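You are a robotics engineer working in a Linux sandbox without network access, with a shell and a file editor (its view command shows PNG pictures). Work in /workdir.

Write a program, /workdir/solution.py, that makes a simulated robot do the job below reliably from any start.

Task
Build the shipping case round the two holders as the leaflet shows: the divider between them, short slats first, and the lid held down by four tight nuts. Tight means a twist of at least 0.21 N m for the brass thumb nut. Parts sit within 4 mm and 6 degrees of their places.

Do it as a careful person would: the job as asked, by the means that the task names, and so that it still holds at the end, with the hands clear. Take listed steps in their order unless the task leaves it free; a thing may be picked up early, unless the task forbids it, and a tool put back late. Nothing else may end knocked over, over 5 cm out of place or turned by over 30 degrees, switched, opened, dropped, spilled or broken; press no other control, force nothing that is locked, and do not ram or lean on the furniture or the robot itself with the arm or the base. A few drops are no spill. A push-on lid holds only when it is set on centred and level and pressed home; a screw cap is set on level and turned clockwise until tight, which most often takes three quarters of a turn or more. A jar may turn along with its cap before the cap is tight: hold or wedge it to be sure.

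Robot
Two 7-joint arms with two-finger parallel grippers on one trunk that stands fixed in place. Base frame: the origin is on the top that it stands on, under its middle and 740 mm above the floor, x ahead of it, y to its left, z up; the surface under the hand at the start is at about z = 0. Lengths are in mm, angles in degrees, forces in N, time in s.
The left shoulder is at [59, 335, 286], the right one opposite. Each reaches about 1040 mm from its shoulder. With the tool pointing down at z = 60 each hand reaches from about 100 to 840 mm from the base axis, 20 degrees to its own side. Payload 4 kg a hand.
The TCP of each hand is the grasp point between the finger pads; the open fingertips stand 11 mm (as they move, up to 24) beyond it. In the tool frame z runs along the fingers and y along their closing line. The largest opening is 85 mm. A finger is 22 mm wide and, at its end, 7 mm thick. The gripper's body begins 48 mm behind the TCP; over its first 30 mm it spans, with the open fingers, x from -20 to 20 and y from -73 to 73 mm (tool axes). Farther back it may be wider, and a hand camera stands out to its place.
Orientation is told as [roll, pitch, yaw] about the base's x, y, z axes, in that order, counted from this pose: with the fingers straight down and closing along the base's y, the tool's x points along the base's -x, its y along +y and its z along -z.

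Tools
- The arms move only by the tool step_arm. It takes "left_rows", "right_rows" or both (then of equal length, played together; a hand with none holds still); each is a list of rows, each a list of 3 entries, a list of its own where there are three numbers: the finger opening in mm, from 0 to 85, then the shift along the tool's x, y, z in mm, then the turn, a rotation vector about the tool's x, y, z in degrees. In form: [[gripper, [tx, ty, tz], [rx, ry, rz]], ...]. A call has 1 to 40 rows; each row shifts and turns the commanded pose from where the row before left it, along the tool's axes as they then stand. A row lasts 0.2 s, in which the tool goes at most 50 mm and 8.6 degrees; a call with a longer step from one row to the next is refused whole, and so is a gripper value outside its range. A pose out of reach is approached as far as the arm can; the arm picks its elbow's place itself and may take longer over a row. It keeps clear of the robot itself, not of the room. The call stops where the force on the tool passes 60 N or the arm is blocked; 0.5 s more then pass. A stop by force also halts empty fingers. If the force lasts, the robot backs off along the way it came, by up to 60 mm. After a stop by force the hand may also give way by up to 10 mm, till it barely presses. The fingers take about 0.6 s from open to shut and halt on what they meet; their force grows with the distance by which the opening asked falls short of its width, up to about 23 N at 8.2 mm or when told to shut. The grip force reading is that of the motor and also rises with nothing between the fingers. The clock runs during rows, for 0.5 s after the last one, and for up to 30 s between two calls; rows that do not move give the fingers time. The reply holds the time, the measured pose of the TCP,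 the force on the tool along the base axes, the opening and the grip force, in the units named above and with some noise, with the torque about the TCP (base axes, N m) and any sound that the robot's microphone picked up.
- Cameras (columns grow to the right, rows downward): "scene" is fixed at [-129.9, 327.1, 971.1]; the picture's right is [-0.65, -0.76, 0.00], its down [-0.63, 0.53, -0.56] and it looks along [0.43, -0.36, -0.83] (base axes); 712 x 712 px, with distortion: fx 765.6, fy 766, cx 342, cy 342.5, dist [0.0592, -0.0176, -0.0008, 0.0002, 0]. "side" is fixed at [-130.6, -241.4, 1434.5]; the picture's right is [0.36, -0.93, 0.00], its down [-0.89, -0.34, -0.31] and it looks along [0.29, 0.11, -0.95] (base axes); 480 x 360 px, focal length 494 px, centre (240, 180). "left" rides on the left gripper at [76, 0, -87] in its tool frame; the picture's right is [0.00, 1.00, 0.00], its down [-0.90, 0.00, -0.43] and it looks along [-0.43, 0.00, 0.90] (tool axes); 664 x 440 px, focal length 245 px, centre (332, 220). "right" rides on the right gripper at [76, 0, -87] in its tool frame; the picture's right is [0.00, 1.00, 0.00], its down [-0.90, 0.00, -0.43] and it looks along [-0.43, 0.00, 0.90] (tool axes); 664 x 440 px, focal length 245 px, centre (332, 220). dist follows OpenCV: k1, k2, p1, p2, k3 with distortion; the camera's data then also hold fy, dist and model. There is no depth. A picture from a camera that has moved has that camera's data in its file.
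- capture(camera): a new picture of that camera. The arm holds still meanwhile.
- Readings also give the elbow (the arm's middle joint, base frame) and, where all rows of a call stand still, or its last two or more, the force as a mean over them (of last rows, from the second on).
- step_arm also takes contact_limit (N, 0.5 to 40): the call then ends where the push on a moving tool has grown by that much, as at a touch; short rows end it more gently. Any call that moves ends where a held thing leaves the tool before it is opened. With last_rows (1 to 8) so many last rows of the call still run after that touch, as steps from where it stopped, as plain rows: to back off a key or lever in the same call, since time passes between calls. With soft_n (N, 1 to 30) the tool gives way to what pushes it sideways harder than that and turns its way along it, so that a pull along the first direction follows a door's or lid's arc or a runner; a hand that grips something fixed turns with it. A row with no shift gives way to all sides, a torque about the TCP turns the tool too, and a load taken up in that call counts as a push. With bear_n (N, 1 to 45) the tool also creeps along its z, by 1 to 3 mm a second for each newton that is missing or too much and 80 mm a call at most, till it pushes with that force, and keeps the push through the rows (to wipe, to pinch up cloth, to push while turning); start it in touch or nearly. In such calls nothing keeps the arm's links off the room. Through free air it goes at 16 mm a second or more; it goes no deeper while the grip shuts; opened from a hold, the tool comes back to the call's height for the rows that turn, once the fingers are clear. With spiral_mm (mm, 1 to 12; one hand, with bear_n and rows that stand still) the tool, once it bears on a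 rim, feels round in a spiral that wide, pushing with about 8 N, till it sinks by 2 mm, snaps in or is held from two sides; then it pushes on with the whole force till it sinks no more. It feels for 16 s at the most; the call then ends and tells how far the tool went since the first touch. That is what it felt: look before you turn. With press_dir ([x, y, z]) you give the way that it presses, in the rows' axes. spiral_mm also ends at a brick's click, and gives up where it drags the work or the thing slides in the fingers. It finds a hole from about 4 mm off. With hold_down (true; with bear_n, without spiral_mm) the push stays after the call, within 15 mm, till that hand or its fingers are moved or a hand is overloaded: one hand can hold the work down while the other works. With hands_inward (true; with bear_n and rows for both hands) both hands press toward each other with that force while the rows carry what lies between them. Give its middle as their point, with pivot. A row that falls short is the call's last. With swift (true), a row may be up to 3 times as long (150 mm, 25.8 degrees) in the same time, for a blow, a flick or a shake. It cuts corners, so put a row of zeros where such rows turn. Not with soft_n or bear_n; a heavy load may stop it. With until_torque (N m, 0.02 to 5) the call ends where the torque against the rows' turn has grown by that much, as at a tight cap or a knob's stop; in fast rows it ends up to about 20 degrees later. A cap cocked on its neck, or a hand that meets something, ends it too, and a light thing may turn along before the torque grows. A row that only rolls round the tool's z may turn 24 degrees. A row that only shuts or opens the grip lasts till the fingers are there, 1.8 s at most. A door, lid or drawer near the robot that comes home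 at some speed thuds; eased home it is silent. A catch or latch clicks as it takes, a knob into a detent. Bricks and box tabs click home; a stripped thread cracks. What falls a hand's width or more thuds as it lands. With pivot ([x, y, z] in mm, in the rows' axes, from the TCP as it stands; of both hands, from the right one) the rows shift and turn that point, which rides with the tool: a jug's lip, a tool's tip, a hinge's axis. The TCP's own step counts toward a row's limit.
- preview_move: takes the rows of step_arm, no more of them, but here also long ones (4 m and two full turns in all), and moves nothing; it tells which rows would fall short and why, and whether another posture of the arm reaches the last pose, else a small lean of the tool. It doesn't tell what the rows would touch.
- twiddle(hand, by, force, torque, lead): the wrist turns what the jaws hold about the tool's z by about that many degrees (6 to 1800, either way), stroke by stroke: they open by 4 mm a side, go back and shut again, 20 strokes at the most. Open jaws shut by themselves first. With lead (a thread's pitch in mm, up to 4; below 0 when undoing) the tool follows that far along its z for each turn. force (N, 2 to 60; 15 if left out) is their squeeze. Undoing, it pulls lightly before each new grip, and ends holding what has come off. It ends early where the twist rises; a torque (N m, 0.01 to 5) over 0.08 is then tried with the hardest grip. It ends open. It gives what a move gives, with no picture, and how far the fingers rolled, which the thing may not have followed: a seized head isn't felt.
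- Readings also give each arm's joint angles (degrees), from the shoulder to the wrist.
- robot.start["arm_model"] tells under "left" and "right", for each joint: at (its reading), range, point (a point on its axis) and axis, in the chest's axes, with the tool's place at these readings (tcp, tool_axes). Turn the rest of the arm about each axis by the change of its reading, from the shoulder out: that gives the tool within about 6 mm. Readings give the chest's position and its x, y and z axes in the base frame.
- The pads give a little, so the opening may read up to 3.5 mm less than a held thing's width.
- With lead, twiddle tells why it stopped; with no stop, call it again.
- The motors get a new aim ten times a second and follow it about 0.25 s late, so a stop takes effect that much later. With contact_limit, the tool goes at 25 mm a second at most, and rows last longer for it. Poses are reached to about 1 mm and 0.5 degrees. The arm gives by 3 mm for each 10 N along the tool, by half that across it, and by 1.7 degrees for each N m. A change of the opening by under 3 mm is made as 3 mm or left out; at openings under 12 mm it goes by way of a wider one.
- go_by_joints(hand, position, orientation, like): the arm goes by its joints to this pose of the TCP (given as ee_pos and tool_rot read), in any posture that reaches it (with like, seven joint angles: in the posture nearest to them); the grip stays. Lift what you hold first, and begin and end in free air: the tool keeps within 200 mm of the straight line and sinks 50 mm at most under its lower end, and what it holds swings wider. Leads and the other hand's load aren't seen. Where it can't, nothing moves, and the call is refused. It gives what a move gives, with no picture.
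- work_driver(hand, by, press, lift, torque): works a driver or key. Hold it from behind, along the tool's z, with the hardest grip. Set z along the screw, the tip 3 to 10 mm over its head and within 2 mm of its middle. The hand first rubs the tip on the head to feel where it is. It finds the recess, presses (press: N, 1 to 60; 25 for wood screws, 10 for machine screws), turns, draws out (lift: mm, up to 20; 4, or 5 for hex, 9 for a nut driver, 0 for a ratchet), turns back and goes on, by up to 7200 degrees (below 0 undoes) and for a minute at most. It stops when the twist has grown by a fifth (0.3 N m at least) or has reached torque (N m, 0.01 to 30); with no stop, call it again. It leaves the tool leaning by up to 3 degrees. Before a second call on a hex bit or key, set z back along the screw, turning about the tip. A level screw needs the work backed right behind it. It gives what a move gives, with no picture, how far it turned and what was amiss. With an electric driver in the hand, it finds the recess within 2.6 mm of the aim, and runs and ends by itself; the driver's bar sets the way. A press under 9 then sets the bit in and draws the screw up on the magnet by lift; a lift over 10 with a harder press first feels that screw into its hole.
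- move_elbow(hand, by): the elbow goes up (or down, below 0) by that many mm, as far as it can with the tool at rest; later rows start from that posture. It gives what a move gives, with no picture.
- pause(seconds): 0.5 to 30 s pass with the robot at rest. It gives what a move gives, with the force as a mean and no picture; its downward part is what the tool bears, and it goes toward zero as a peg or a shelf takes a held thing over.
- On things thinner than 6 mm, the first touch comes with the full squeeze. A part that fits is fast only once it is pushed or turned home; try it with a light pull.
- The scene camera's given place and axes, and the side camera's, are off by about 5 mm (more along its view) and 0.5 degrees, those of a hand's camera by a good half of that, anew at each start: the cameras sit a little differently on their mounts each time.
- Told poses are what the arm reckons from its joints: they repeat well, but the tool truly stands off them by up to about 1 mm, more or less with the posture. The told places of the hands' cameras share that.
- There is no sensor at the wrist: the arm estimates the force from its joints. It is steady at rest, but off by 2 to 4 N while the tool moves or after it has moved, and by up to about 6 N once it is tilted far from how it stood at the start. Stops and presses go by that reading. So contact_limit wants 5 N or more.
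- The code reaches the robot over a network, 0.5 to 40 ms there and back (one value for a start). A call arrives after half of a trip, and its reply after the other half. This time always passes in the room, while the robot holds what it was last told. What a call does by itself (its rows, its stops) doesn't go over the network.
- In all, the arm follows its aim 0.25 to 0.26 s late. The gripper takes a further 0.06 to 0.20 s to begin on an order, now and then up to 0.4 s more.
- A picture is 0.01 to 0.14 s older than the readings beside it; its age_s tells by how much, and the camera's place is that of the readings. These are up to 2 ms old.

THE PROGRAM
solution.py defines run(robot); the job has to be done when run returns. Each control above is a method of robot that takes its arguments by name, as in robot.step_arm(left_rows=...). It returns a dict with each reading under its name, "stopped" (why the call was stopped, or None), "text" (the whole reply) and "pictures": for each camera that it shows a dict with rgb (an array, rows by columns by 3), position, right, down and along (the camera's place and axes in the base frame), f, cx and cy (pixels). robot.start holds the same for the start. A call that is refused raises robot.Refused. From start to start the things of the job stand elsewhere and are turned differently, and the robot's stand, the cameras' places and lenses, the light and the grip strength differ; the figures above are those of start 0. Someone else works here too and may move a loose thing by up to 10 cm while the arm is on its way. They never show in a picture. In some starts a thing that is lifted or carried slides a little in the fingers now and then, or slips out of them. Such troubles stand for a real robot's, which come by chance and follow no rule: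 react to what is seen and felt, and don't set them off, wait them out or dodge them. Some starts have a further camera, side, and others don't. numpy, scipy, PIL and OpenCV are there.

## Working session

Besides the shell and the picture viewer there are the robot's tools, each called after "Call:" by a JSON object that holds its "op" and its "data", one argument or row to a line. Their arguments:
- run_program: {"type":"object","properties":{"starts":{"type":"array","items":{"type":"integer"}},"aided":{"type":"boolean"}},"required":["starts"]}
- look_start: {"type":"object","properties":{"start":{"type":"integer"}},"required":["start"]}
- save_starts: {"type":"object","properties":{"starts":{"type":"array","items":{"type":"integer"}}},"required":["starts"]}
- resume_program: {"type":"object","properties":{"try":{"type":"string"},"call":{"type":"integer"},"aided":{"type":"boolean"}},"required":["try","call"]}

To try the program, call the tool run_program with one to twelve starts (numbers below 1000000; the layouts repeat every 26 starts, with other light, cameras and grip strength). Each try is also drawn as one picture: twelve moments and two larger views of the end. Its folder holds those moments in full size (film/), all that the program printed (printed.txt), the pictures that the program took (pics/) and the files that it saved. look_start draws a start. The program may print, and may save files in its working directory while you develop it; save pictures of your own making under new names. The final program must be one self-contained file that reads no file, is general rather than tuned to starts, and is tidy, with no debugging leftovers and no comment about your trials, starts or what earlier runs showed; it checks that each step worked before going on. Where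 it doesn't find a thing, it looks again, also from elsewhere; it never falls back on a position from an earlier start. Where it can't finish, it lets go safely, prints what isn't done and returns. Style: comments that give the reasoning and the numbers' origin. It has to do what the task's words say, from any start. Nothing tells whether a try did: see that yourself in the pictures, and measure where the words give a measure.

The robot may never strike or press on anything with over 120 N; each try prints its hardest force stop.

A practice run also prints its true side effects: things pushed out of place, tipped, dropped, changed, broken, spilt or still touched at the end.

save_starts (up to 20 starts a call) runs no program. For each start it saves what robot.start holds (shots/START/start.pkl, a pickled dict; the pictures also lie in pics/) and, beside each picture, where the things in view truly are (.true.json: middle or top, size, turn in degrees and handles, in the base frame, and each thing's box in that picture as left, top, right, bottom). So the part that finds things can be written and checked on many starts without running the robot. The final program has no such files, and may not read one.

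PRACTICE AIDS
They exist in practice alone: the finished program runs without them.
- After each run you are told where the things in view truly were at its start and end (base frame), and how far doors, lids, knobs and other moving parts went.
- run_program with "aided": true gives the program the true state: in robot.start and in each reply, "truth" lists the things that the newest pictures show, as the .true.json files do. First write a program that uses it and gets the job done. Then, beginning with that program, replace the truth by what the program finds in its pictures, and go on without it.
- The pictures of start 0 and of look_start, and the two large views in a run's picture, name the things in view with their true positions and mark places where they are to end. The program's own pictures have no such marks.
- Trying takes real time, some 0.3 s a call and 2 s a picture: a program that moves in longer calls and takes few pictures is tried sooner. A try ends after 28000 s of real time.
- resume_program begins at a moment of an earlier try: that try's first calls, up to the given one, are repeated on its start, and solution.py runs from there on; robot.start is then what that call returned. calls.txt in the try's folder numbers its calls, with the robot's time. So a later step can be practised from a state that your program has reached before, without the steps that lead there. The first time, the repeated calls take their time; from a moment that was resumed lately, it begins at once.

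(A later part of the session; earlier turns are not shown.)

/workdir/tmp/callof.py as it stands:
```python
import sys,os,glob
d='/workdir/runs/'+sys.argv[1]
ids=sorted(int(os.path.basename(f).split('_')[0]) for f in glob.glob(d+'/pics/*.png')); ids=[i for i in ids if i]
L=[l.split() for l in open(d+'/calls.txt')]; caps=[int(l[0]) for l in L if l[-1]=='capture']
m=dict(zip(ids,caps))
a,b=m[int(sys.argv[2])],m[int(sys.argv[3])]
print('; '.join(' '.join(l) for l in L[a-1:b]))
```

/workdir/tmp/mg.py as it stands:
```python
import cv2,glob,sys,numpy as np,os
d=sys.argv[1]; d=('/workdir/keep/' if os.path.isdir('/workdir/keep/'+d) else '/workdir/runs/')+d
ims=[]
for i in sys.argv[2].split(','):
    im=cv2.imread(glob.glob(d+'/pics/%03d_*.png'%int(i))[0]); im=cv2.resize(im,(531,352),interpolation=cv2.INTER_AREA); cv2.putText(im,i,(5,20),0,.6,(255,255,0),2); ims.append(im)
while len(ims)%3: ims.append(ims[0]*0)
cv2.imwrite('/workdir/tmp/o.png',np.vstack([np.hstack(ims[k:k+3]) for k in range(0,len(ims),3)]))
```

```bash
cd /workdir && sed -n '1020,1996p' solution.py | head -620
```

```text
    def park(self):
        """To its own side, clear of where the other hand works."""
        rest = pose(420, 500 * self.side, 300, yaw=40 * self.side) @ DOWN
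        if apart(self.tool, rest) > 30:
            self.travel(rest)

    # ---- the posture

    def last_joint(self, tool):
        """About where the last joint stands at that pose in the usual posture."""
        return 20 - self.side * (self.yaw(tool) - self.middle_yaw(tool))

    def wound_up(self):
        """The arm picks its own elbow, and may come to stand with its shoulder turned half round, or
        with its wrist on the far side of the last joint's stop."""
        first, second, third, *_, last = self.joints
        return second < -15 or max(abs(first), abs(third)) > 145 or abs(last - self.last_joint(self.tool)) > 180

    def unwind(self):
        """Back to the usual posture. With the upper arm upright the first and third joints turn about
        the same line, so there they can be turned back without the hand swinging far."""
        _, bearing, *_, yaw = self.polar(self.tool)
        self.play(self.rows([self.tool, self.aloft(self.tool), self.from_polar(330, bearing, 430, 0, 0, yaw)], 47))
        target = self.from_polar(350, bearing, 430, 0, 0, bearing + 90 * self.side)
        try:
            self.read(self.robot.move_elbow(hand=self.name, by=100))
            self.read(self.robot.go_by_joints(
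                hand=self.name, position=target[:3, 3].tolist(), orientation=angles(target @ DOWN).tolist(),
                like=[float(-bearing * self.side), 5, 0, 80, 0, 95, float(self.last_joint(target))]))
        except self.robot.Refused as refusal:
            print(f"The {self.name} arm keeps its posture: {refusal}")
# ---------------------------------------------------------------- planning

def pinch(bottom, top, width, tilt):
    """The tool on an upright bar: as deep as 3 mm over its bottom, so that the bar doesn't swing
    in the pads (which are 22 mm wide), and leaning by tilt with the pads centred on the bar."""
    tip = bottom + 3 + 11 * abs(np.sin(np.radians(tilt)))
    return pose(-(top - tip) / 2 * np.tan(np.radians(tilt)), 0, tip, pitch=tilt) @ DOWN @ pose(z=-tip_reach(width))


def grasps(shape, awkward):
    """Tool poses in the part's frame, each with a cost. A lean of about 20 degrees lifts the camera
    over the part, and lets the arm fold far enough to reach the table beside its own shoulder.
    The awkward ones are for a part that can't be had by the others."""
    turns, offsets = [pose(), pose(yaw=180)], (-30, 30) if awkward else (0,)
    if shape is HOLDER:                 # by a wide board, which leans outward
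        wall = pose(0, 35.6, 140, roll=-HOLDER_TAPER)
        return [(turn @ wall @ flip @ pose(pitch=tilt) @ DOWN, abs(tilt) / 30)
                for turn in turns for flip in turns for tilt in ((-15, 27) if awkward else (0, 15))]
    if shape is DIVIDER:
        return [(turn @ pose(z=DIVIDER_HEIGHT - 2, pitch=tilt) @ DOWN, 0)
                for turn in turns for tilt in ((-18, 18) if awkward else (0,))]
    if shape is NUT:
        return [(pose(yaw=yaw) @ pinch(-0.5, NUT_HEIGHT, shape.width, tilt), tilt / 15)
                for yaw in range(0, 360, 20) for tilt in ((15, 28) if awkward else (0,))]
    bottom, top = (LID_THICKNESS, HANDLE_TOP) if shape is LID else (0, SLAT_HEIGHT)
    return [(turn @ pose(x=offset) @ pinch(bottom, top, shape.width, tilt), abs(tilt - 20) / 25)
            for turn in turns for offset in offsets for tilt in (0, 10, 20, 27, 34)]


def odd_grasps(part):
    """Every way to close the fingers on a part, however it lies: the tool's pose in the part's
    frame, the width gripped, and a cost for leaning, for gripping off the middle and for a shallow grip."""
    middle = part.shape.edges[:, :3].mean(axis=0)
    for hold, width in part.shape.holds:
        for pitch, yaw, depth in itertools.product(range(0, 360, 15), (0, 180), (-1, 2.5, 6, 10)):
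            grasp = hold @ pose(pitch=pitch) @ pose(z=depth - tip_reach(width), yaw=yaw)
            lean = 1 + (part.pose @ grasp)[2, 2]
            yield grasp, width, 4 * lean + np.linalg.norm(hold[:3, 3] - middle) / 50 + (10 - depth) / 8


def lies_upright(nut):
    """Whether a nut is ready to be set on. One that leans on the case's floor does so by 19 degrees or more."""
    return nut.shape is NUT and nut.pose[2, 2] > np.cos(np.radians(10))


def tipping_grasps(shape):
    """The ways to grip a fallen nut so that it can be set down a quarter turn nearer to upright: the tool's pose,
    the width gripped, a cost, and the nut as it is to rest then, both posed in its present frame. The tool leans
    one way to take it and the other way to set it down; both times a corner of the pads is 2 mm over the table."""
    k = NUT_SHAPES.index(shape)
    for yaw in range(0, 1 if shape.period else 360, 20):
        tipped = Part(NUT_SHAPES[k - 1], pose(yaw=yaw) @ NUT_LIES[k] @ inverse(NUT_LIES[k - 1]))
        for lean, flip in ((60, 0), (50, 0), (40, 180), (30, 180)):
            after, before = 2 + 11 * np.cos(np.radians(lean)), 2 + 11 * np.sin(np.radians(lean))
            tip = pose(yaw=yaw) @ pose(after - carry(NUT_LIES[k - 1], 10 * Z)[2], 0, before, pitch=lean)
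            yield tip @ pose(z=tip_reach(NUT.width), yaw=flip) @ DOWN, NUT.width, (60 - lean) / 20, tipped


def moving_grasps(nut):
    """The same for the grips by which it is only moved, away from what it has rolled against. If it lies flat,
    the hand may lean from that and take it off the pads' middle. If not, it may itself lean on that, so it is
    set down in any lie in which the tool stands steeply enough and clear of the table."""
    if not nut.shape.period:
        for yaw, off, tilt in itertools.product(range(0, 360, 15), (0 * X, -5 * X, 5 * X, 3 * Z), range(-42, 43, 7)):
            grasp = pose(yaw=yaw) @ pose(*off) @ pinch(-1, NUT_HEIGHT, NUT.width, tilt)
            yield grasp, NUT.width, 3 + off.any() / 2 + abs(tilt) / 30, Part(nut.shape, pose())
    for (grasp, width, cost), (k, lie) in itertools.product(odd_grasps(nut), enumerate(NUT_LIES)):
        rest = NUT_LIES[1] @ inverse(lie)
        if stands_well(inverse(rest) @ grasp, width):
            yield grasp, width, 5.5 + k / 2 + cost, Part(NUT_SHAPES[k], rest)


def prying_grasps():
    """The ways to grip the divider where it lies with an edge off the table: the tool's pose, the width gripped,
    a cost, and the grasp that comes of it. One finger goes under that edge and both close on it askew; as it is
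    lifted it turns flat to the pads. Pads with a friction of 0.6 would squeeze it out from 62 degrees on."""
    rims = [pose(x, 0, DIVIDER_HEIGHT, pitch=180) for x in (-36, 0, 36)]
    rims += [pose(50 * side, 0, z, pitch=-90 * side) for side in (-1, 1) for z in (70, 90, 110, 128)]
    for end, rim, under, askew, depth, yaw in itertools.product((pose(), DIVIDER.flip), rims, (-1, 1),
                                                                (20, 32, 44, 55), (7, 12), (0, 180)):
        width = (DIVIDER.width + depth * np.sin(np.radians(askew))) / np.cos(np.radians(askew))
        corner = end @ rim @ pose(y=under * DIVIDER.width / 2, roll=-under * askew)
        yield (corner @ pose(0, -under * width / 2, depth - tip_reach(width), yaw=yaw), width,
               (askew / 45) ** 4 + (12 - depth) / 5, rim @ pose(z=depth - tip_reach(DIVIDER.width), yaw=yaw))


def stands_well(tool, width):
    """Whether the fingers clear the table and the tool leans by 63 degrees at most, which keeps
    the wrist and the forearm above the table's things."""
    return tool[2, 2] < -0.45 and carry(tool, hand_points(round(width)))[:, 2].min() > 1.5


def upward(tool):
    """The steepest way up in the plane of the pads: along it the fingers slide clear of a part."""
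    return unit(Z - tool[2, 1] * tool[:3, 1])


# meeting: where the hand holds the part out and the grasp by which the other one takes it, if it changes hands;
# tipped: how it is set down again, if it is a fallen nut; settled: the grasp that it turns into, if it is pried up;
# shove: the shift by which it is only pushed, if it has no room for the fingers
Plan = collections.namedtuple("Plan", "cost arm part grasp width opening meeting tipped settled shove",
                              defaults=[None] * 4)


class Step:
    """One part to put in. seat is its pose in the case's frame; its underside meets what guides
    it at the height entry, and it is let go at the height release."""

    def __init__(self, shape, seat, entry, release=None):
        self.shape, self.name, self.seat, self.entry = shape, shape.name, seat, entry
        self.release = seat[2, 3] if release is None else release


class Centring:
    """The divider in its slot, which is to be set over to its seat in the middle."""
    shape, name = None, "centring of the divider"

    def __init__(self, seat):
        self.seat = seat


class Tightening:
    """A nut on its rod that is to be run down to its seat and tightened."""
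    shape, name = None, "tightening of a nut"

    def __init__(self, seat):
        self.seat, self.down = seat, False


def leaflet_steps():
    steps = [Step(DIVIDER, pose(z=FLOOR_TOP), RAIL_TOP), Centring(pose(z=FLOOR_TOP))]
    steps += [Step(HOLDER, pose(0, side * HOLDER_Y, FLOOR_TOP), BLOCK_TOP) for side in (1, -1)]
    # No finger fits beside the holders, so a slat is let go just over their rims, once the rods
    # are right through it; they guide it the rest of the way.
    free = HOLDER_HEIGHT + FLOOR_TOP - 1
    for layer in range(3):
        z = FLOOR_TOP + 2 * layer * SLAT_HEIGHT
        steps += [Step(SHORT, pose(0, side * ROD_Y, z), ROD_TOP, free) for side in (1, -1)]
        steps += [Step(LONG, pose(side * ROD_X, 0, z + SLAT_HEIGHT, yaw=90), ROD_TOP, free) for side in (1, -1)]
    steps.append(Step(LID, pose(z=LID_SEAT, yaw=90), ROD_TOP))
    for x, y in RODS:
        steps += [Step(NUT, pose(x, y, THREAD_TOP), ROD_TOP), Tightening(pose(x, y, NUT_SEAT))]
    return steps


# x, y, z, pitch and yaw for the left hand, mirrored for the right one. The camera looks on its half
# of the table from all round, which is what shows how it is mounted.
SURVEY = [(400, 470, 270, 25, 10), (500, 400, 320, 15, 70), (420, 430, 290, 0, 150),
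          (410, 250, 260, 10, 130), (330, 170, 270, 20, 60), (480, 130, 330, 20, 0)]
# How far a fit may move a part between the flat pads, if it is held fast and if it has slid
STEADY, SLID = (1.0, 0.7, 0.7, 0.3, 0.3, 0.4), (4, 1.0, 3, 0.3, 4, 0.5)
NEARLY = (1, 1, 0.3, 0.1, 0.1, 0.5)     # how far a fit may move the case once it is nearly right
SEATED = (1.5, 1.5, 1, 0.5, 0.5, 1)     # the play that a part has in the case
ASTRAY = (3, 3, 3, 2, 2, 2)             # how far a fit may move a part that may lie any way
FACE_UP = (3, 3, 0.1, 2, 2, 2)          # but a nut's knurls make it seem nearer than it is, if seen face on
DIVIDER_LEANS = (0, 1.5, -1.5, 3, -3, 4.5, -4.5)        # its slot is 5.6 mm wider than it is
HOVER, STAND_OFF = 42, 130              # a hand pauses this far from a part, and from the other hand's
TIGHT, TWIST_NOISE = 0.21, 0.07         # N m: what the task asks of a nut, and the scatter of a reading
STROKE = 330                            # the last joint's range is 350 degrees
BOARDS = [HOLDER, DIVIDER, LID, SHORT, LONG]        # the tall ones are looked for first, since they hide the others


# ---------------------------------------------------------------- the job

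class Job:
    def __init__(self, robot):
        self.arms = [Arm(robot, "right"), Arm(robot, "left")]
        self.mishaps = (Trouble, robot.Refused)
        self.steps = leaflet_steps()    # those still to do
        self.case = None
        self.built = []                 # parts in the case, posed in its frame
        self.tight = []                 # tightenings that no later one has put in doubt
        self.loose = []                 # parts on the table
        self.stand = []                 # the divider's stand, once that is out of it
        self.fixed = joined()           # all else that takes up room
        self.stale = list(self.arms)    # the arms whose half of the table wants a new look
        self.busy = self.arms[0]
        self.taken_from = None          # where the part in the fingers lay, unless it has changed hands
        self.awaited = None             # the step whose part has been over its place, but not yet seen in it
        self.tried = []                 # the grasps that were tried for this step
        self.setbacks = 0               # of this step
        # The arms' columns, the camera mast and the wall behind the table
        for x, y, _ in [arm.shoulder for arm in self.arms] + [(0, 0, 0)]:
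            self.keep_clear_of(box((x - 50, x + 50), (y - 50, y + 50), (0, 340)))
        self.keep_clear_of(box((670, 900), (-1000, 1000), (0, 1000)))

    # ---- what is where

    def keep_clear_of(self, solid):
        self.fixed = joined(self.fixed, solid)
        for arm in self.arms:
            arm.keep_out = self.fixed

    def in_case(self):
        return moved(solids_of(self.built), self.case.pose)

    def rods(self):
        return carry(self.case.pose, [(x, y, z) for x, y in RODS for z in np.linspace(40, ROD_TOP - 2, 24)])

    def overhung(self):
        """The room under the slats and the lid, which a hand that comes from above can't get into."""
        solids = solids_of(part for part in self.built if part.shape in (SHORT, LONG, LID))
        solids[:, 4, 3] = 0             # their undersides, lowered to the table
        return moved(solids, self.case.pose)

    def obstacles(self, but=None):
        parts = [part for part in self.loose + self.stand + [self.case] if part is not but]
        return joined(solids_of(parts), self.in_case(), self.fixed)

    def lying(self, shape):
        return [part for part in self.loose if part.shape.name == shape.name]

    def missing(self, shape):
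        return sum(step.shape is shape for step in self.steps) - len(self.lying(shape))

    def lid_is_on(self):
        return any(part.shape is LID for part in self.built)

    def other(self, arm):
        return self.arms[arm is self.arms[0]]

    def make_way_for(self, arm):
        self.busy = arm
        self.other(arm).park()

    def survey(self, arm):
        """Looks over the arm's half of the table and notes afresh what lies there. After each
        setback it looks from other places."""
        self.make_way_for(arm)
        arm.grip, views = 85.0, []
        aside = carry(pose(yaw=137 * self.setbacks), min(12 * self.setbacks, 36) * X)
        tools = [pose(x, y * arm.side, z, 0, pitch, yaw * arm.side) @ DOWN for x, y, z, pitch, yaw in SURVEY]
        if arm.slipped_at is not None:  # and from all round the place where something fell
            spot = pose(np.clip(arm.slipped_at[0], 340, 440), np.clip(arm.slipped_at[1], -520, 520), 310)
            middle = arm.middle_yaw(spot @ DOWN)
            tools += [spot @ pose(yaw=middle - turn * arm.side) @ pose(x=-90) @ DOWN for turn in range(150, -151, -60)]
< truncated lines 269-382 >
... so the farther off that is."""
        view = arm.look()
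        shape, held, inside = arm.load.shape, arm.load.pose, [view.in_hand()]
        best = fit(shape, held, inside, STEADY)
        down = unit(-arm.tool[2, :3] * (1, 0, 1))       # the way its weight draws it between the pads
        guesses = [pose(*slide * down + 12 * Z, pitch=swing) @ pose(z=-12) @ held
                   for slide in (0, 6, 12) for swing in ((0, -8, 8, -16, 16) if best.support < 0.6 else (0,))]

        def merit(part):
            change = np.linalg.norm(untwist(inverse(held) @ part.pose).reshape(2, 3), axis=1)
            return part.support - change @ (0.005, 0.025)

        other = max((fit(shape, guess, inside, SLID, reaches=(10, *FAR)) for guess in guesses), key=merit)
        if merit(other) > merit(best) + 0.08:
            best = other
        if best.support < 0.35:
            raise Trouble(f"the {shape.name} can't be made out in the fingers")
        arm.load, view.load = best, best.solids()
        return view

    # ---- taking a part from the table

    def tool_at(self, seat, held, height):
        """The tool's pose that has the held part over its seat, with its underside at that height."""
        return self.case.pose @ shifted(seat, (height - seat[2, 3]) * Z) @ inverse(held)

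    def seats(self, arm, step, held):
        """The part fits either way round (a nut any way): for each way that the arm can manage in
        this grip, its cost, the tool's yaw and the seat."""
        options = []
        solids = joined(self.case.solids(), self.in_case(), self.fixed)
        for yaw in range(0, 360, step.shape.period or 20):
            seat = step.seat @ pose(yaw=yaw)
            low, high = (self.tool_at(seat, held, z) for z in (step.release, TRAVEL_Z + 10))
            strain = max(arm.strain(low), arm.strain(high))
            if strain < 1 and clearance(carry(low, hand_points(round(step.shape.width) + 8)), solids) > 0.5:
                options.append((3 * strain ** 12, arm.yaw(high), seat))
        return options

    @staticmethod
    def easiest(seats, yaw):
        """Cost and pose of the best of the seats for a tool that comes from this yaw."""
        return min(((cost + abs(there - yaw) / 400, seat) for cost, there, seat in seats),
                   key=lambda option: option[0], default=(np.inf, None))

    def approaches(self, arm, part, grasp, width):
        """The finger openings that have room on the way to this grasp, each after its cost."""
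        frame = part.resting()
        tool = frame @ grasp
        if not stands_well(tool, width):
            return
        strain = max(arm.strain(tool), arm.strain(shifted(tool, TRAVEL_Z * Z)))
        if strain > 1:
            return
        repeats = sum(3 * (not differ(tool, earlier)) + (apart(tool, earlier) < 20) / 2 for earlier in self.tried)
        way = [shifted(tool, back * upward(tool)) for back in (0, HOVER / 2, HOVER)]
        solids = joined(self.obstacles(but=part), self.overhung())
        # The part's edges and the rods would pass between the hand's points, so they are tested against its solids.
        thin = np.vstack([carry(frame, part.shape.edges[:, :3]), self.rods()])
        thin = np.vstack([carry(inverse(there), thin) for there in way])
        for opening in {min(round(width) + spare, 85) for spare in (20, 13, 8, 6)}:
            points = np.vstack([carry(there, hand_points(opening)) for there in way])
            # The fingers' tapered backs may nudge a neighbour by 2 mm; their blunt tips have to miss the part.
            room = min(clearance(points, solids) + 2, (opening - width) / 2)
            if room > 0 and points[:, 2].min() > 1.5 and clearance(thin, hand_solids(opening)) > 1:
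                yield 3 * strain ** 12 + repeats + 7 / (room + 0.5), opening

    def in_reach(self, arm, parts):
        """The parts on the arm's side of the case, or on it."""
        return [part for part in parts if arm.calibrated and (part.pose[1, 3] - self.case.pose[1, 3]) * arm.side > -110]

    def direct_plans(self, step, parts, awkward):
        """The ways for one hand to take one of the parts and set it in."""
        width = step.shape.width
        for arm in self.arms:
            near = self.in_reach(arm, parts)
            for grasp, cost in grasps(step.shape, awkward) if near else []:
                seats = self.seats(arm, step, inverse(grasp))
                for part in near if seats else []:
                    effort = cost + self.easiest(seats, arm.yaw(part.pose @ grasp))[0]
                    effort += 2 * (step.shape is NUT and step.seat[1, 3] * arm.side < 0)    # each hand its own rods
                    for more, opening in self.approaches(arm, part, grasp, width):
                        yield Plan(effort + more, arm, part, grasp, width, opening)

    def tipping_plans(self, nuts):
        """The ways to take one of the nuts that can't be set on as they lie: to tip it, or to move it first."""
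        for arm in self.arms:
            for nut in self.in_reach(arm, nuts):
                tipping = () if nut.shape is NUT else tipping_grasps(nut.shape)
                for grasp, width, cost, tipped in [*tipping, *moving_grasps(nut)]:
                    for more, opening in self.approaches(arm, nut, grasp, width):
                        yield Plan(3 + cost + more, arm, nut, grasp, width, opening, tipped=tipped)

    def takes(self, arm, step):
        """The grasps in which the arm can set the step's part in, each with a cost."""
        return [(take, cost + awkward) for awkward in (False, True) for take, cost in grasps(step.shape, awkward)
                if self.seats(arm, step, inverse(take))]

    def meetings(self, plan, takes):
        """The plan with each of the ways to pass its part on to the other hand, which may use one of the takes. The
        hands meet over the middle of the table, pointing down and toward each other, each wrist on its own side."""
        giver, taker, width = plan.arm, self.other(plan.arm), round(plan.part.shape.width)
        grasp = plan.grasp if plan.settled is None else plan.settled
        for take, cost in takes:
            room = min(clearance(carry(inverse(grasp) @ take @ pose(z=-back), hand_points(width + 20)),
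                                 hand_solids(plan.opening)) for back in (0, HOVER / 2))
            wrists, ahead = carry(grasp, -WRIST * Z) - carry(take, -WRIST * Z), grasp[:3, 2] + take[:3, 2]
            if room < 10 or np.linalg.norm(wrists) < 220 or np.linalg.norm(ahead) < 0.05:
                continue
            turn = Rotation.align_vectors([giver.side * Y, -Z], [wrists, ahead], [np.inf, 1])[0]
            facing = twist(np.r_[0, 0, 0, turn.as_rotvec(degrees=True)]) @ pose(*-take[:3, 3])
            for x, z, yaw in itertools.product((340, 420), (340, 420), (-30, 0, 30)):
                frame = pose(x, 0, z, yaw=yaw) @ facing
                strain = max(arm.strain(frame @ tool @ pose(z=-back)) for back in (0, STAND_OFF)
                             for arm, tool in ((giver, grasp), (taker, take)))
                if strain < 0.95:
                    yield plan._replace(cost=plan.cost + cost + 3 * strain ** 6 + 20 / room + abs(yaw) / 100,
                                        meeting=(frame @ grasp, take))

    def two_handed_plans(self, step, parts):
        """The best few ways for one hand to take a part as it can and pass it to the other."""
        for arm in self.arms:
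            takes = self.takes(self.other(arm), step)
            picks = [Plan(cost + more, arm, part, grasp, width, opening)
                     for part in self.in_reach(arm, parts) for grasp, width, cost in odd_grasps(part)
                     for more, opening in sorted(self.approaches(arm, part, grasp, width))[:1]]
            ways = (list(self.meetings(plan, takes)) for plan in sorted(picks, key=lambda plan: plan.cost))
            yield from itertools.chain(*itertools.islice(filter(None, ways), 20))

    def prying_plans(self, step, parts):
        """The ways to pry up the divider. Unless that is by an end, the other hand has to take it over."""
        for arm in self.arms:
            takes = self.takes(self.other(arm), step)
            for part, (grasp, width, cost, settled) in itertools.product(self.in_reach(arm, parts), prying_grasps()):
                for more, opening in sorted(self.approaches(arm, part, grasp, width))[:1]:
                    plan = Plan(2 + cost + more, arm, part, grasp, width, opening, settled=settled)
                    upright = settled[2, 2] < -0.9 and self.seats(arm, step, inverse(settled))
                    yield from [plan] if upright else self.meetings(plan, takes)

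    def shoving_plans(self, slats):
        """The ways to push one of the slats along by its end, until it stands out past what lies beside it. It has
        to stay on the table, where an arm can fold to it. The nearly shut fingers go 7 mm down its end face."""
        for arm in self.arms:
            for slat, way, shift in itertools.product(self.in_reach(arm, slats), (-1, 1), (40, 75, 110)):
                frame, solids = slat.resting(), self.obstacles(but=slat)
                points, shove = carry(frame, slat.shape.edges[:, :3]), way * shift * unit(frame[:3, 0] * (1, 1, 0))
                room = min(clearance(points + part_way, solids) for part_way in np.linspace(0 * X, shove, 9))
                x, y, _ = (points + shove - self.case.pose[1, 3] * Y).T
                if room < min(clearance(points, solids), 4) - 2 or x.mean() < 200 or np.abs(y).max() > TABLE_Y:
                    continue
                end = pose(*points.mean(axis=0)[:2], points[:, 2].max() - 7, yaw=angles(frame)[2])
                for aside, yaw in itertools.product((-5, 0, 5), (0, 180)):
                    tool = end @ pose(-way * (slat.shape.feet[0, 0] + 31), aside, tip_reach(6), yaw=yaw) @ DOWN
                    there, grasp = shifted(tool, shove), inverse(frame) @ tool
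                    if arm.strain(there) < 1 and clearance(carry(there, hand_points(6)), solids) > 2:
                        yield from (Plan(5 - shift / 100 + more, arm, slat, grasp, 0, opening, shove=shove)
                                    for more, opening in self.approaches(arm, slat, grasp, 0) if opening == 6)

    def plan(self, step):
        """The simplest plan with most room to spare. The less simple ones count too after setbacks, or if
        it costs over 5, which is when the fingers would rub. A part that has gone astray is taken first,
        since it may lie on others."""
        def poor():
            return all(plan.cost > 5 for plan in plans)

        parts = self.lying(step.shape)
        for group in ([part for part in parts if part.astray and self.setbacks < 4], parts):
            ready = [part for part in group if part.shape not in NUT_SHAPES or lies_upright(part)]
            plans = list(self.direct_plans(step, ready, False))
            if poor() or self.setbacks > 1:
                plans += self.direct_plans(step, ready, True)
            if ready and (poor() or self.setbacks > 2):
                plans += self.two_handed_plans(step, ready)
            if step.shape is DIVIDER and poor():
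                plans += self.prying_plans(step, [part for part in group if part.astray])
            if step.shape in (SHORT, LONG) and group is parts and poor():
                plans += self.shoving_plans(group)
            if step.shape is NUT and (poor() or self.setbacks > 2):
                plans += self.tipping_plans(group)
            if plans:
                return min(plans, key=lambda plan: plan.cost)
        raise Trouble(f"no {step.shape.name} can be had")

    def seize(self, arm, part, grasp, width, back, solids):
        """Closes the fingers on the part, coming from the direction back. It may have been moved since
        it was last seen, so it is found again from afar, from close by and between the open fingers."""
        def aim(distance=0):
            return shifted(part.pose @ grasp, distance * back)

        views = [arm.look()]
        self.locate_part(part, views, solids)
        if np.linalg.norm((aim(HOVER) - arm.tool)[:3, 3]) > 20:
            arm.move(aim(HOVER))
            views.append(arm.look())
            self.locate_part(part, views[-1:], solids)
            self.locate_part(part, views, solids)
        if arm.feel(aim()):
            raise Trouble(f"the fingers met something on the way to the {part.shape.name}")
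        self.locate_part(part, [arm.look()] + views[-1:], solids)
        if np.linalg.norm((aim() - arm.tool)[:3, 3]) > 1.2:
            arm.feel(aim())
        arm.set_grip(0)
        # A part that is gripped askew begins to turn flat; a tapered one is met where it is widest.
        if not (width + part.shape.width) / 2 - 2.8 < arm.opening < 1.07 * width + 2.8:
            raise Trouble(f"the fingers didn't close on the {part.shape.name}")
        # Closing has squared the part to the pads; only its place in their plane is as it was.
        x, _, z, _, swing, _ = untwist(inverse(arm.tool) @ aim())
        arm.load = Part(part.shape, pose(x, 0, z, pitch=swing) @ inverse(grasp))

    def nut_way(self, arm):
        """A nut that falls bounces and rolls, and under the leaflet it can't be had. So it is first drawn
        back from the leaflet and then brought up to the case, and low over the table if there is room."""
        x, y, _ = (self.case.pose - arm.tool)[:3, 3]
        back, along = min(x, 0) * X, (y - np.clip(y, -PLATE_Y - 110, PLATE_Y + 110)) * Y
        shifts = [*np.linspace(0, back, 5), *np.linspace(back, back + along, 5)[1:]]
        bulk, solids = arm.bulk(), self.obstacles()
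        for lift in (40 * Z, TRAVEL_Z * Z):
            way = [shifted(arm.tool, lift + shift) for shift in shifts]
            tools = way + [arm.aloft(way[-1])]
            if all(arm.strain(tool) < 1 and clearance(carry(tool, bulk), solids) > 4 for tool in tools):
                return way
        return []

    def pick(self, plan):
        arm, part, tool = plan.arm, plan.part, plan.part.resting() @ plan.grasp
        self.make_way_for(arm)
        self.tried.append(tool)
        self.loose.remove(part)
        arm.grip = float(plan.opening)
        arm.travel(arm.aloft(shifted(tool, HOVER * upward(tool))))
        self.seize(arm, part, plan.grasp, plan.width, upward(tool), self.obstacles())
        self.taken_from = part.pose
        if plan.settled is not None:
            arm.load.pose = inverse(plan.settled)
        if part.shape is DIVIDER and not part.astray:       # its stand stays behind
            self.stand = [Part(STAND, shifted(part.resting(), -STAND_BOTTOM * Z))]
        if not part.astray:
            way = [shifted(arm.tool, 25 * Z)] + (self.nut_way(arm) if part.shape is NUT else [])
            arm.move(*way, arm.aloft(way[-1]))
```

```bash
cd /workdir && python3 tmp/mg.py 070_start198 1269,1273,1276,1279,1288,1291,1294,1297,1300 && python3 tmp/callof.py 070_start198 1273 1291
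```

```text
1209 1782.0 s capture; 1210 1783.8 s step_arm; 1211 1784.8 s pause; 1212 1784.8 s capture; 1213 1787.4 s step_arm; 1214 1788.4 s pause; 1215 1788.5 s capture; 1216 1789.2 s step_arm; 1217 1790.3 s step_arm; 1218 1793.7 s step_arm; 1219 1802.7 s step_arm; 1220 1804.5 s step_arm; 1221 1805.5 s step_arm; 1222 1813.2 s step_arm; 1223 1814.2 s pause; 1224 1814.3 s capture; 1225 1816.6 s step_arm; 1226 1817.7 s pause; 1227 1817.7 s capture
```

View /workdir/tmp/o.png

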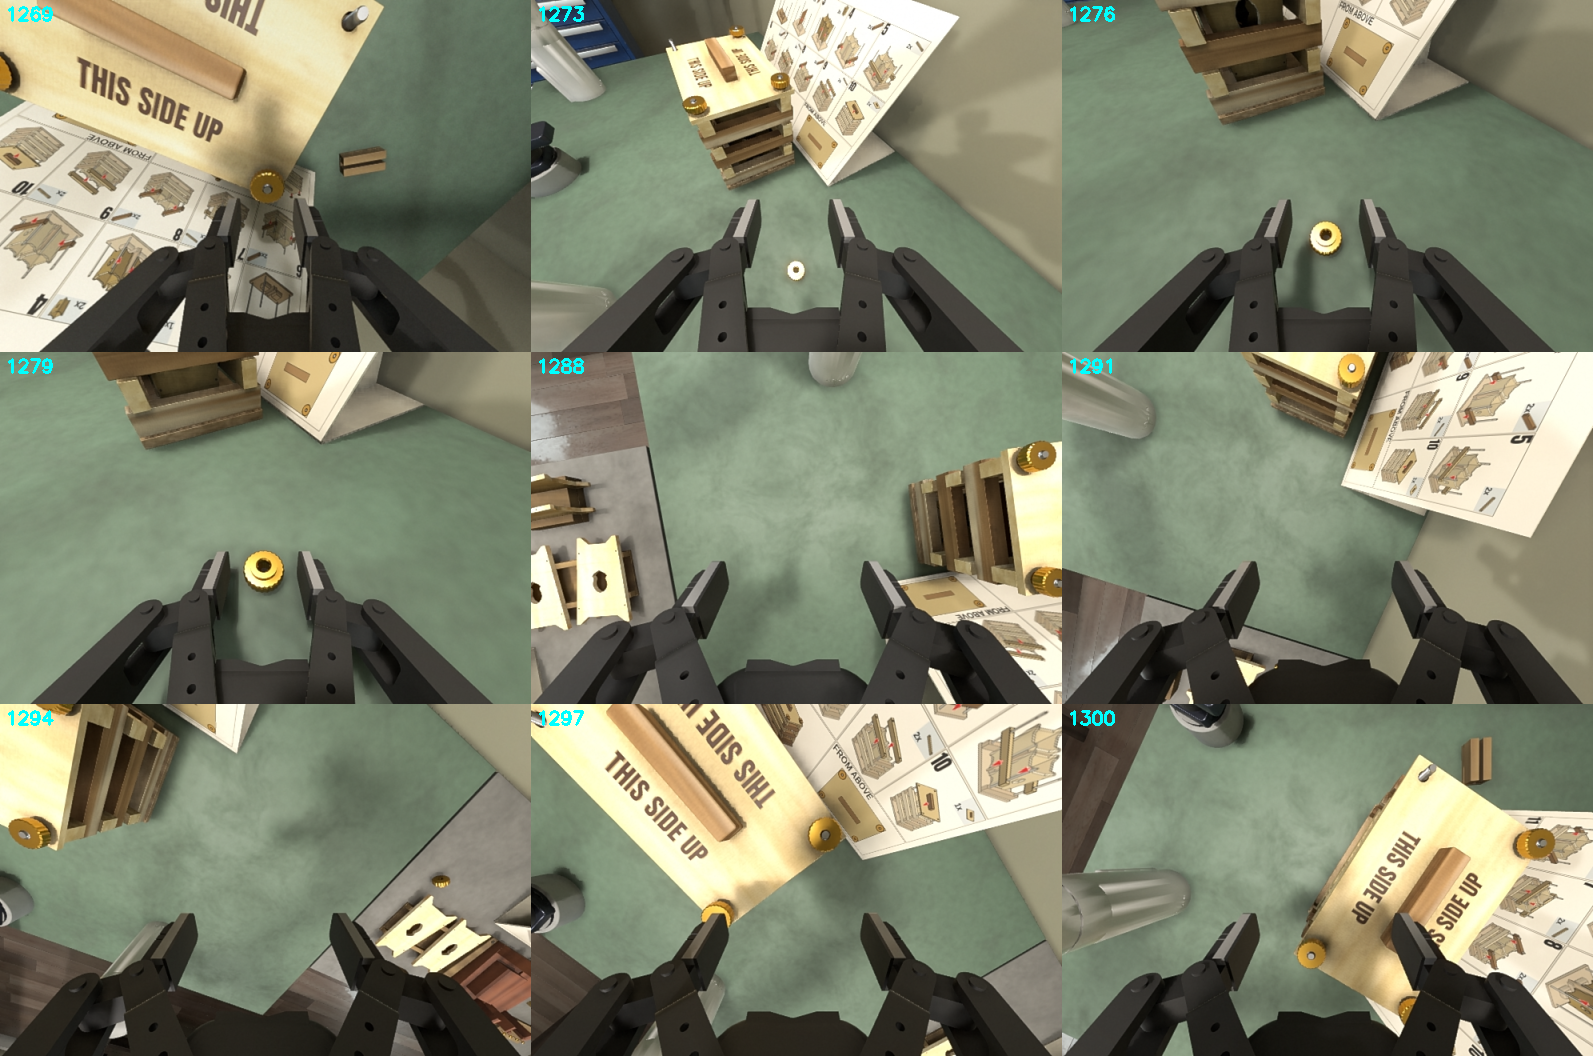

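```bash
cd /workdir && sed -n '1636,1996p' solution.py
```

```text
            self.stand = [Part(STAND, shifted(part.resting(), -STAND_BOTTOM * Z))]
        if not part.astray:
            way = [shifted(arm.tool, 25 * Z)] + (self.nut_way(arm) if part.shape is NUT else [])
            arm.move(*way, arm.aloft(way[-1]))
        elif arm.feel(arm.aloft(shifted(arm.tool, 30 * Z)), 2 * TOUCH):
            raise Trouble(f"the {part.shape.name} is caught on something")

    def push_along(self, plan):
        arm, part = plan.arm, plan.part
        self.make_way_for(arm)
        self.tried.append(part.resting() @ plan.grasp)
        arm.grip = 85.0                 # shut, the fingers would hide the slat
        arm.travel(arm.aloft(self.tried[-1]))
        self.locate_part(part, [arm.look()], self.obstacles(but=part))
        arm.set_grip(plan.opening)
        arm.move(shifted(part.resting() @ plan.grasp, HOVER * Z))
        if arm.feel(part.resting() @ plan.grasp):
            raise Trouble(f"the fingers met something on the way to the {part.shape.name}")
        arm.feel(shifted(arm.tool, plan.shove))
        arm.move(shifted(arm.tool, -5 * unit(plan.shove)))
        self.survey(arm)

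    def hand_over(self, giver, tool, take):
        """The giver holds its part out at that pose and the other hand takes it over."""
        taker = self.other(giver)
        giver.travel(tool)
        with contextlib.suppress(Trouble):      # its own camera may have it edge-on; the taker looks in any case
            self.locate_load(giver)
        part = Part(giver.load.shape, giver.tool @ giver.load.pose, astray=True)
        try:
            taker.grip = part.shape.width + 20
            taker.travel(part.pose @ take @ pose(z=-STAND_OFF))
            self.seize(taker, part, take, part.shape.width, -taker.tool[:3, 2],
                       moved(hand_solids(round(giver.opening)), giver.tool))
            giver.load, self.taken_from, self.busy = None, None, taker
        finally:
            empty = taker if giver.load else giver
            empty.set_grip(min(empty.opening + 16, 85))
            empty.move(empty.tool @ pose(z=-STAND_OFF))
            empty.park()

    def fetch(self, step):
        """Gets a part for the step into the hand that is to set it in, and gives that arm. A slat that is
        hemmed in is freed first, and a fallen nut is righted; either takes three moves at most."""
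        for _ in range(4):
            plan = self.plan(step)
            if plan.shove is not None:
                self.push_along(plan)
                continue
            self.pick(plan)
            if plan.meeting:
                self.hand_over(plan.arm, *plan.meeting)
            if not plan.tipped:
                return self.busy
            plan.arm.load, self.taken_from = Part(plan.tipped.shape, plan.arm.load.pose @ plan.tipped.pose), None
            self.loose.append(self.put_back(plan.arm))
            self.clear_hands()
            if plan.part.astray:        # while it leans, its two faces are hard to tell apart
                self.survey(plan.arm)
        raise Trouble(f"the {step.shape.name} still can't be taken as it lies")

    # ---- putting it in

    def vantages(self, arm, view, hover):
        """Poses near hover from which, with that from hover itself, the camera sees all four rods
        past the fingers and their load. A nut is kept from over the gap behind the case."""
        rods, corners = self.rods(), carry(arm.load.pose, 1.25 * arm.load.shape.feet)

        def sight(tool):
            there = view.from_tool(tool)
            return (there.sees(rods, self.in_case()) / np.linalg.norm(rods - there.eye, axis=1)).reshape(4, -1).sum(1)

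        aside = range(-150, 151, 50)
        tools = [shifted(hover, shift) for shift in itertools.product(aside, aside, (15, 70))]
        farthest = max(hover[0, 3], self.case.pose[0, 3] + ROD_X) if arm.load.shape is NUT else np.inf
        tools = [tool for tool in tools if arm.strain(tool) < 0.97 and arm.polar(tool)[0] > UPRIGHT
                 and tool[0, 3] <= farthest
                 and clearance(carry(tool, np.vstack([hand_points(20), corners])), self.fixed) > 30]
        sights, seen, chosen = [sight(tool) for tool in tools], sight(hover), []
        while tools and len(chosen) < 2 and (not chosen or seen.min() < 0.02):
            k = np.argmax([np.sum(np.sqrt(seen + more)) for more in sights])
            chosen.append(tools.pop(k))
            seen = seen + sights.pop(k)
        return sorted(chosen, key=lambda tool: apart(tool, arm.tool))

    def misfit(self, arm, seat):
        """How far the held part's feet are off their places sideways, and their heights."""
        feet = carry(inverse(self.case.pose) @ arm.tool @ arm.load.pose, arm.load.shape.feet)
        return np.linalg.norm((feet - carry(seat, arm.load.shape.feet))[:, :2], axis=1).max(), feet[:, 2]

    def line_up(self, arm, step):
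        """Brings the held part to just over where it begins to engage; gives the seat aimed at."""
        view = self.locate_load(arm)
        _, seat = self.easiest(self.seats(arm, step, arm.load.pose), arm.yaw(arm.tool))
        if seat is None:
            raise Trouble(f"the {step.shape.name} can't be brought to its place in this grip")
        views = []
        for tool in self.vantages(arm, view, self.tool_at(seat, arm.load.pose, TRAVEL_Z)):
            arm.travel(tool)
            views.append(arm.look())
        self.locate_case(views)
        self.awaited = step
        arm.travel(self.tool_at(seat, arm.load.pose, TRAVEL_Z))
        views.append(self.locate_load(arm))
        self.locate_case(views)
        if step.entry < ROD_TOP:
            if arm.feel(self.tool_at(seat, arm.load.pose, step.entry + 16)):
                raise Trouble(f"the {step.shape.name} met something on its way down")
            self.locate_case(views + [self.locate_load(arm)])
        # The joints stick by about 0.6 mm, so the aim is corrected in short moves that all go down.
        for gap in (9, 5, 3, 2):
            arm.feel(self.tool_at(seat, arm.load.pose, step.entry + gap))
            if gap < 9 and self.misfit(arm, seat)[0] < 0.8:
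                break
        return seat

    def insert(self, arm, step):
        """Lowers the held part onto what guides it and lets go; False if it didn't engage."""
        seat = self.line_up(arm, step)
        drops = step.release > step.seat[2, 3]
        for force in (TOUCH, 1.5 * TOUCH, 2 * TOUCH):
            arm.feel(self.tool_at(seat, arm.load.pose, step.release - (0 if drops else 3)), force)
            self.locate_load(arm)
            off, heights = self.misfit(arm, seat)
            if off < 4 and heights.max() < step.release + (8 if drops else 4):
                arm.load = None
                arm.set_grip(step.shape.width + 8)
                arm.move(arm.aloft(shifted(arm.tool, 30 * Z)))
                return True
            if off > 4 or heights.min() > step.entry - 4:
                break                   # it stands on the rim; if it only rubs, it is aimed anew and pushed on
        arm.feel(shifted(arm.tool, (step.entry + 5 - heights.min()) * Z), 2 * TOUCH)
        arm.move(arm.aloft(arm.tool))
        return False

    def in_place(self, step, views, to_beat=()):
        """Whether the pictures show the step's part in the case. The divider may lean in its slot until the
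        holders stand beside it, and a slat may hang askew on the rods until the next layer lands on it."""
        leans = [pose(roll=lean) for lean in (DIVIDER_LEANS if step.shape is DIVIDER else (0,))]
        lifts = np.arange(8, step.release - step.seat[2, 3] + 1, 8)
        hangs = [pose(z=lift, pitch=lean) for lift in lifts for lean in (0, 3.5, -3.5)]
        seat, least = self.case.pose @ step.seat, max([0.6, *to_beat])
        return any(fit(step.shape, seat @ guess, views, SEATED, self.in_case()).support > least
                   for guess in leans + hangs)

    def put_in(self, step):
        arm = self.fetch(step)
        if not any(self.insert(arm, step) for _ in range(4)):
            raise Trouble(f"the {step.shape.name} doesn't go in")
        if not self.in_place(step, [arm.look()]):
            arm.move(shifted(arm.tool, (-40, 0, 40)))
            if not self.in_place(step, [arm.look()]):
                raise Trouble(f"the {step.shape.name} isn't to be seen in its place")

    def divider_offset(self, arm, seat):
        """How far along its slot the divider stands off its seat, by pictures of both its faces."""
        tools = [self.case.resting() @ pose(yaw=yaw) @ pose(-50, 0, 250) @ DOWN for yaw in (70, 110, 250, 290)]
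        views = []
        for tool in sorted(tools, key=arm.yaw):
            if arm.strain(tool) < 1:
                arm.travel(tool)
                views.append(arm.look())
        self.locate_case(views)
        guesses = [self.case.pose @ seat @ pose(x, roll=lean) for x in range(-8, 9, 4) for lean in DIVIDER_LEANS]
        divider = max((fit(DIVIDER, guess, views, SEATED, self.case.solids()) for guess in guesses),
                      key=lambda part: part.support)
        if divider.support < DIVIDER.least - 0.1:
            raise Trouble("the divider isn't to be seen in its slot")
        return carry(inverse(self.case.pose) @ divider.pose, DIVIDER_HEIGHT * Z)[0]

    def shift_divider(self, arm, seat, shift):
        """Lifts the divider a little and sets it down that much farther along its slot. The joints
        stick by about 0.6 mm, so this is repeated until the readings show that the hand went so far."""
        tool = min((self.case.resting() @ seat @ grasp for grasp, _ in grasps(DIVIDER, False)), key=arm.strain)
        opening, along = arm.grip, self.case.pose[:3, 0]
        arm.travel(shifted(tool, HOVER * Z))
        if arm.feel(tool):
            raise Trouble("the fingers met something on the way to the divider")
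        arm.set_grip(0)
        aim = shifted(arm.tool, shift * along)
        for _ in range(10):
            arm.feel(shifted(aim, 5 * Z))
            arm.feel(shifted(aim, -1.5 * Z))
            if abs((arm.tool - aim)[:3, 3] @ along) < 0.3:
                break
        arm.set_grip(opening)

    def centre(self, step):
        """The long slats pass the divider's ends with 2 mm to spare, but the hand that set it in saw it
        only edge-on. So it is measured and set over, until it is right to well within that."""
        arm = self.busy
        arm.grip = DIVIDER.width + 34   # its top may lean 11 mm to either side
        for tolerance in (0.6, 0.7, 0.9, 1.2):
            offset = self.divider_offset(arm, step.seat)
            if abs(offset) < tolerance:
                print(f"The divider stands {abs(offset):.1f} mm from the middle.")
                return
            self.shift_divider(arm, step.seat, -offset)
        raise Trouble("the divider doesn't stay in the middle")

    # ---- the nuts

    @staticmethod
    def holds_fast(arm):
        """Turns the nut with the full grip, in small steps. Once it stands still, its corners (it is 2 mm
        wider over them, every 45 degrees) force the pads apart. The twist is greatest as they leave a flat,
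        so when they have passed from one corner to the next, the nut has had all that the fingers can
        give. Gives the greatest twist read, or None if the nut just turned on."""
        openings, twists, fast = [arm.opening], [], False
        while len(twists) < 7 or (len(twists) < 30 and (np.ptp(openings[-8:]) > 0.7 or max(twists[-2:]) > 0.3)):
            arm.roll(7, THREAD_PITCH)
            fast |= any(min(corner, arm.opening) > flat + 1 for corner, flat in itertools.combinations(openings, 2))
            openings.append(arm.opening)
            twists.append(arm.twist)
            if fast and max(twists) > TIGHT + TWIST_NOISE:
                break
        return max(twists) if fast else None

    def locate_nut(self, step, views, play):
        """The nut on its rod, at whatever height; play is how far off the rod's place it may be."""
        guesses = [self.case.pose @ shifted(step.seat, lift * Z) for lift in (0, 4, THREAD_TOP - NUT_SEAT)]
        nut = max((fit(NUT, guess, views, (play, play, 4, 0.3, 0.3, 0.01), reaches=FAR)
                   for guess in guesses), key=lambda part: part.support)
        if nut.support < NUT.least - 0.1:
            raise Trouble("the nut isn't to be seen on its rod")
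        return nut.pose

    def tighten(self, step):
        """Runs the nut down and tightens it, in strokes as long as the wrist's range."""
        arm = max(self.arms, key=lambda arm: arm.side * step.seat[1, 3])
        self.make_way_for(arm)
        grasp = self.case.pose @ step.seat @ pinch(0.5, NUT_HEIGHT, NUT.width, 0)
        first_yaw = arm.middle_yaw(grasp) + STROKE / 2 + 8 * arm.side

        def turned():
            return (first_yaw - arm.yaw(arm.tool) + 10) % 360 - 10

        def check_hold():
            if abs(arm.opening - NUT.width - 1) > 3:
                raise Trouble("the fingers have no hold on the nut")

        def look_from_both_sides():
            """Two pictures half a turn apart place the nut against the very axis that the hand turns about."""
            views = [arm.look()]
            arm.roll(-turned() if turned() > 130 else 180)
            return self.locate_nut(step, views + [arm.look()], 3)

        arm.grip = NUT.width + 9
        arm.travel(pose(*grasp[:3, 3] + 40 * Z, yaw=first_yaw - 180) @ DOWN)
        nut = look_from_both_sides()
        grasp = pose(*nut[:2, 3], grasp[2, 3], yaw=first_yaw) @ DOWN
        # Until it is nearly down by its height in the pictures, or the twist rises, it is just spun. After that the
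        # strokes are short: fingers that slip round and round a tight nut squeeze it out, and the case with it.
        to_go, stiff = 0 if step.down else 360 * (nut[2, 3] - NUT_SEAT) / THREAD_PITCH, False
        for _ in range(30):             # seven whole strokes take it down
            if arm.feel(grasp):
                raise Trouble("the fingers met something beside the nut")
            arm.set_grip(0)
            check_hold()
            wary = stiff or to_go < STROKE
            reached = self.holds_fast(arm) if wary else None
            if reached is not None:
                break
            self.steps += self.tight    # it draws the stack together, which may slacken the others
            self.tight = []
            stiff = arm.roll(70 if wary else STROKE, THREAD_PITCH, until_torque=3.6 * TWIST_NOISE)
            check_hold()
            to_go -= turned()
            arm.set_grip(NUT.width + 9)
            arm.roll(-turned())
        else:
            raise Trouble("the nut doesn't get tight")
        arm.set_grip(NUT.width + 9)
        arm.move(shifted(arm.tool, 40 * Z))
        gap = look_from_both_sides()[2, 3] - NUT_SEAT
        print(f"A nut stands fast at {reached:.2f} N m, {gap:.1f} mm from its seat.")
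        if gap > 3:
            raise Trouble("the nut binds before it is down")
        if reached < TIGHT:
            raise Trouble("the fingers slip on the nut before it is tight")
        step.down = True

    # ---- the whole job

    def finish(self, step):
        self.steps.remove(step)
        self.awaited, self.tried, self.setbacks = None, [], 0
        if isinstance(step, Tightening):
            self.tight.append(step)
            next(part for part in self.built if part.shape is NUT and apart(part.pose, step.seat) < 1).pose = step.seat
        elif isinstance(step, Step):
            self.built.append(Part(step.shape, step.seat))
        if step.shape is LID:           # nuts are small and hide easily; now the table is clear
            self.stale = list(self.arms)

    def free_place(self, arm):
        """Where the held part has most room on the table, and can well be taken up again."""
        solids, bulk, held = self.obstacles(), arm.bulk(), inverse(arm.load.pose)
        onward = [grasp for grasp, *_ in tipping_grasps(arm.load.shape)] if arm.load.shape is NUT_SHAPES[1] else [held]

        def merit(place):
            def strain(grasp):
                return max(arm.strain(place @ grasp), arm.strain(shifted(place @ grasp, TRAVEL_Z * Z)))
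            return clearance(carry(place @ held, bulk), solids) - 300 * max(strain(held), min(map(strain, onward))) ** 8

        ys = self.case.pose[1, 3] + arm.side * np.linspace(200, TABLE_Y - PLATE_Y, 6)
        return max((pose(x, y, yaw=yaw) for x in range(250, 551, 60) for y in ys for yaw in range(0, 360, 45)),
                   key=merit)

    def put_back(self, arm):
        """Sets the held part down, where it was taken from if that will do, and gives it as it then lies.
        It goes down slowly all the way, since it may hang otherwise than is thought."""
        self.make_way_for(arm)
        load, place = arm.load, self.free_place(arm) if self.taken_from is None else self.taken_from
        arm.travel(arm.aloft(place @ inverse(load.pose)))
        self.awaited = None
        arm.feel(shifted(place @ inverse(load.pose), -2 * Z))
        arm.load = None
        return Part(load.shape, place)

    def clear_hands(self):
        """Empties the hands and lifts them."""
        for arm in self.arms:
            if arm.load:
                self.put_back(arm)
            if arm.grip == 0:
                arm.set_grip(min(arm.opening + 9, 85))
            if differ(arm.tool, arm.aloft(arm.tool)):
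                arm.move(arm.aloft(arm.tool))

    def attempt(self):
        """Does the next step, after a new look round if one is due."""
        try:
            self.clear_hands()
            while self.stale:
                self.survey(self.stale[0])
                self.stale = [arm for arm in self.stale if arm is not self.busy]
            step = self.steps[0]
            {Step: self.put_in, Centring: self.centre, Tightening: self.tighten}[type(step)](step)
            self.finish(step)
        except self.mishaps as trouble:
            print(f"Looking again: {trouble}.")
            self.setbacks += 1
            other = self.other(self.busy)
            self.stale = [self.busy, other] if other in self.stale or self.setbacks > 1 else [self.busy]

    def run(self):
        while self.steps and self.setbacks < 7:
            self.attempt()
        try:
            self.clear_hands()
            for arm in self.arms:
                arm.park()
        except self.mishaps as trouble:
            print(f"The hands couldn't be put away: {trouble}.")
        left = [step.name for step in self.steps]
        print(f"Not done: {', '.join(left)}." if left else "The case is built and its four nuts are tight.")


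def run(robot):
    Job(robot).run()
```

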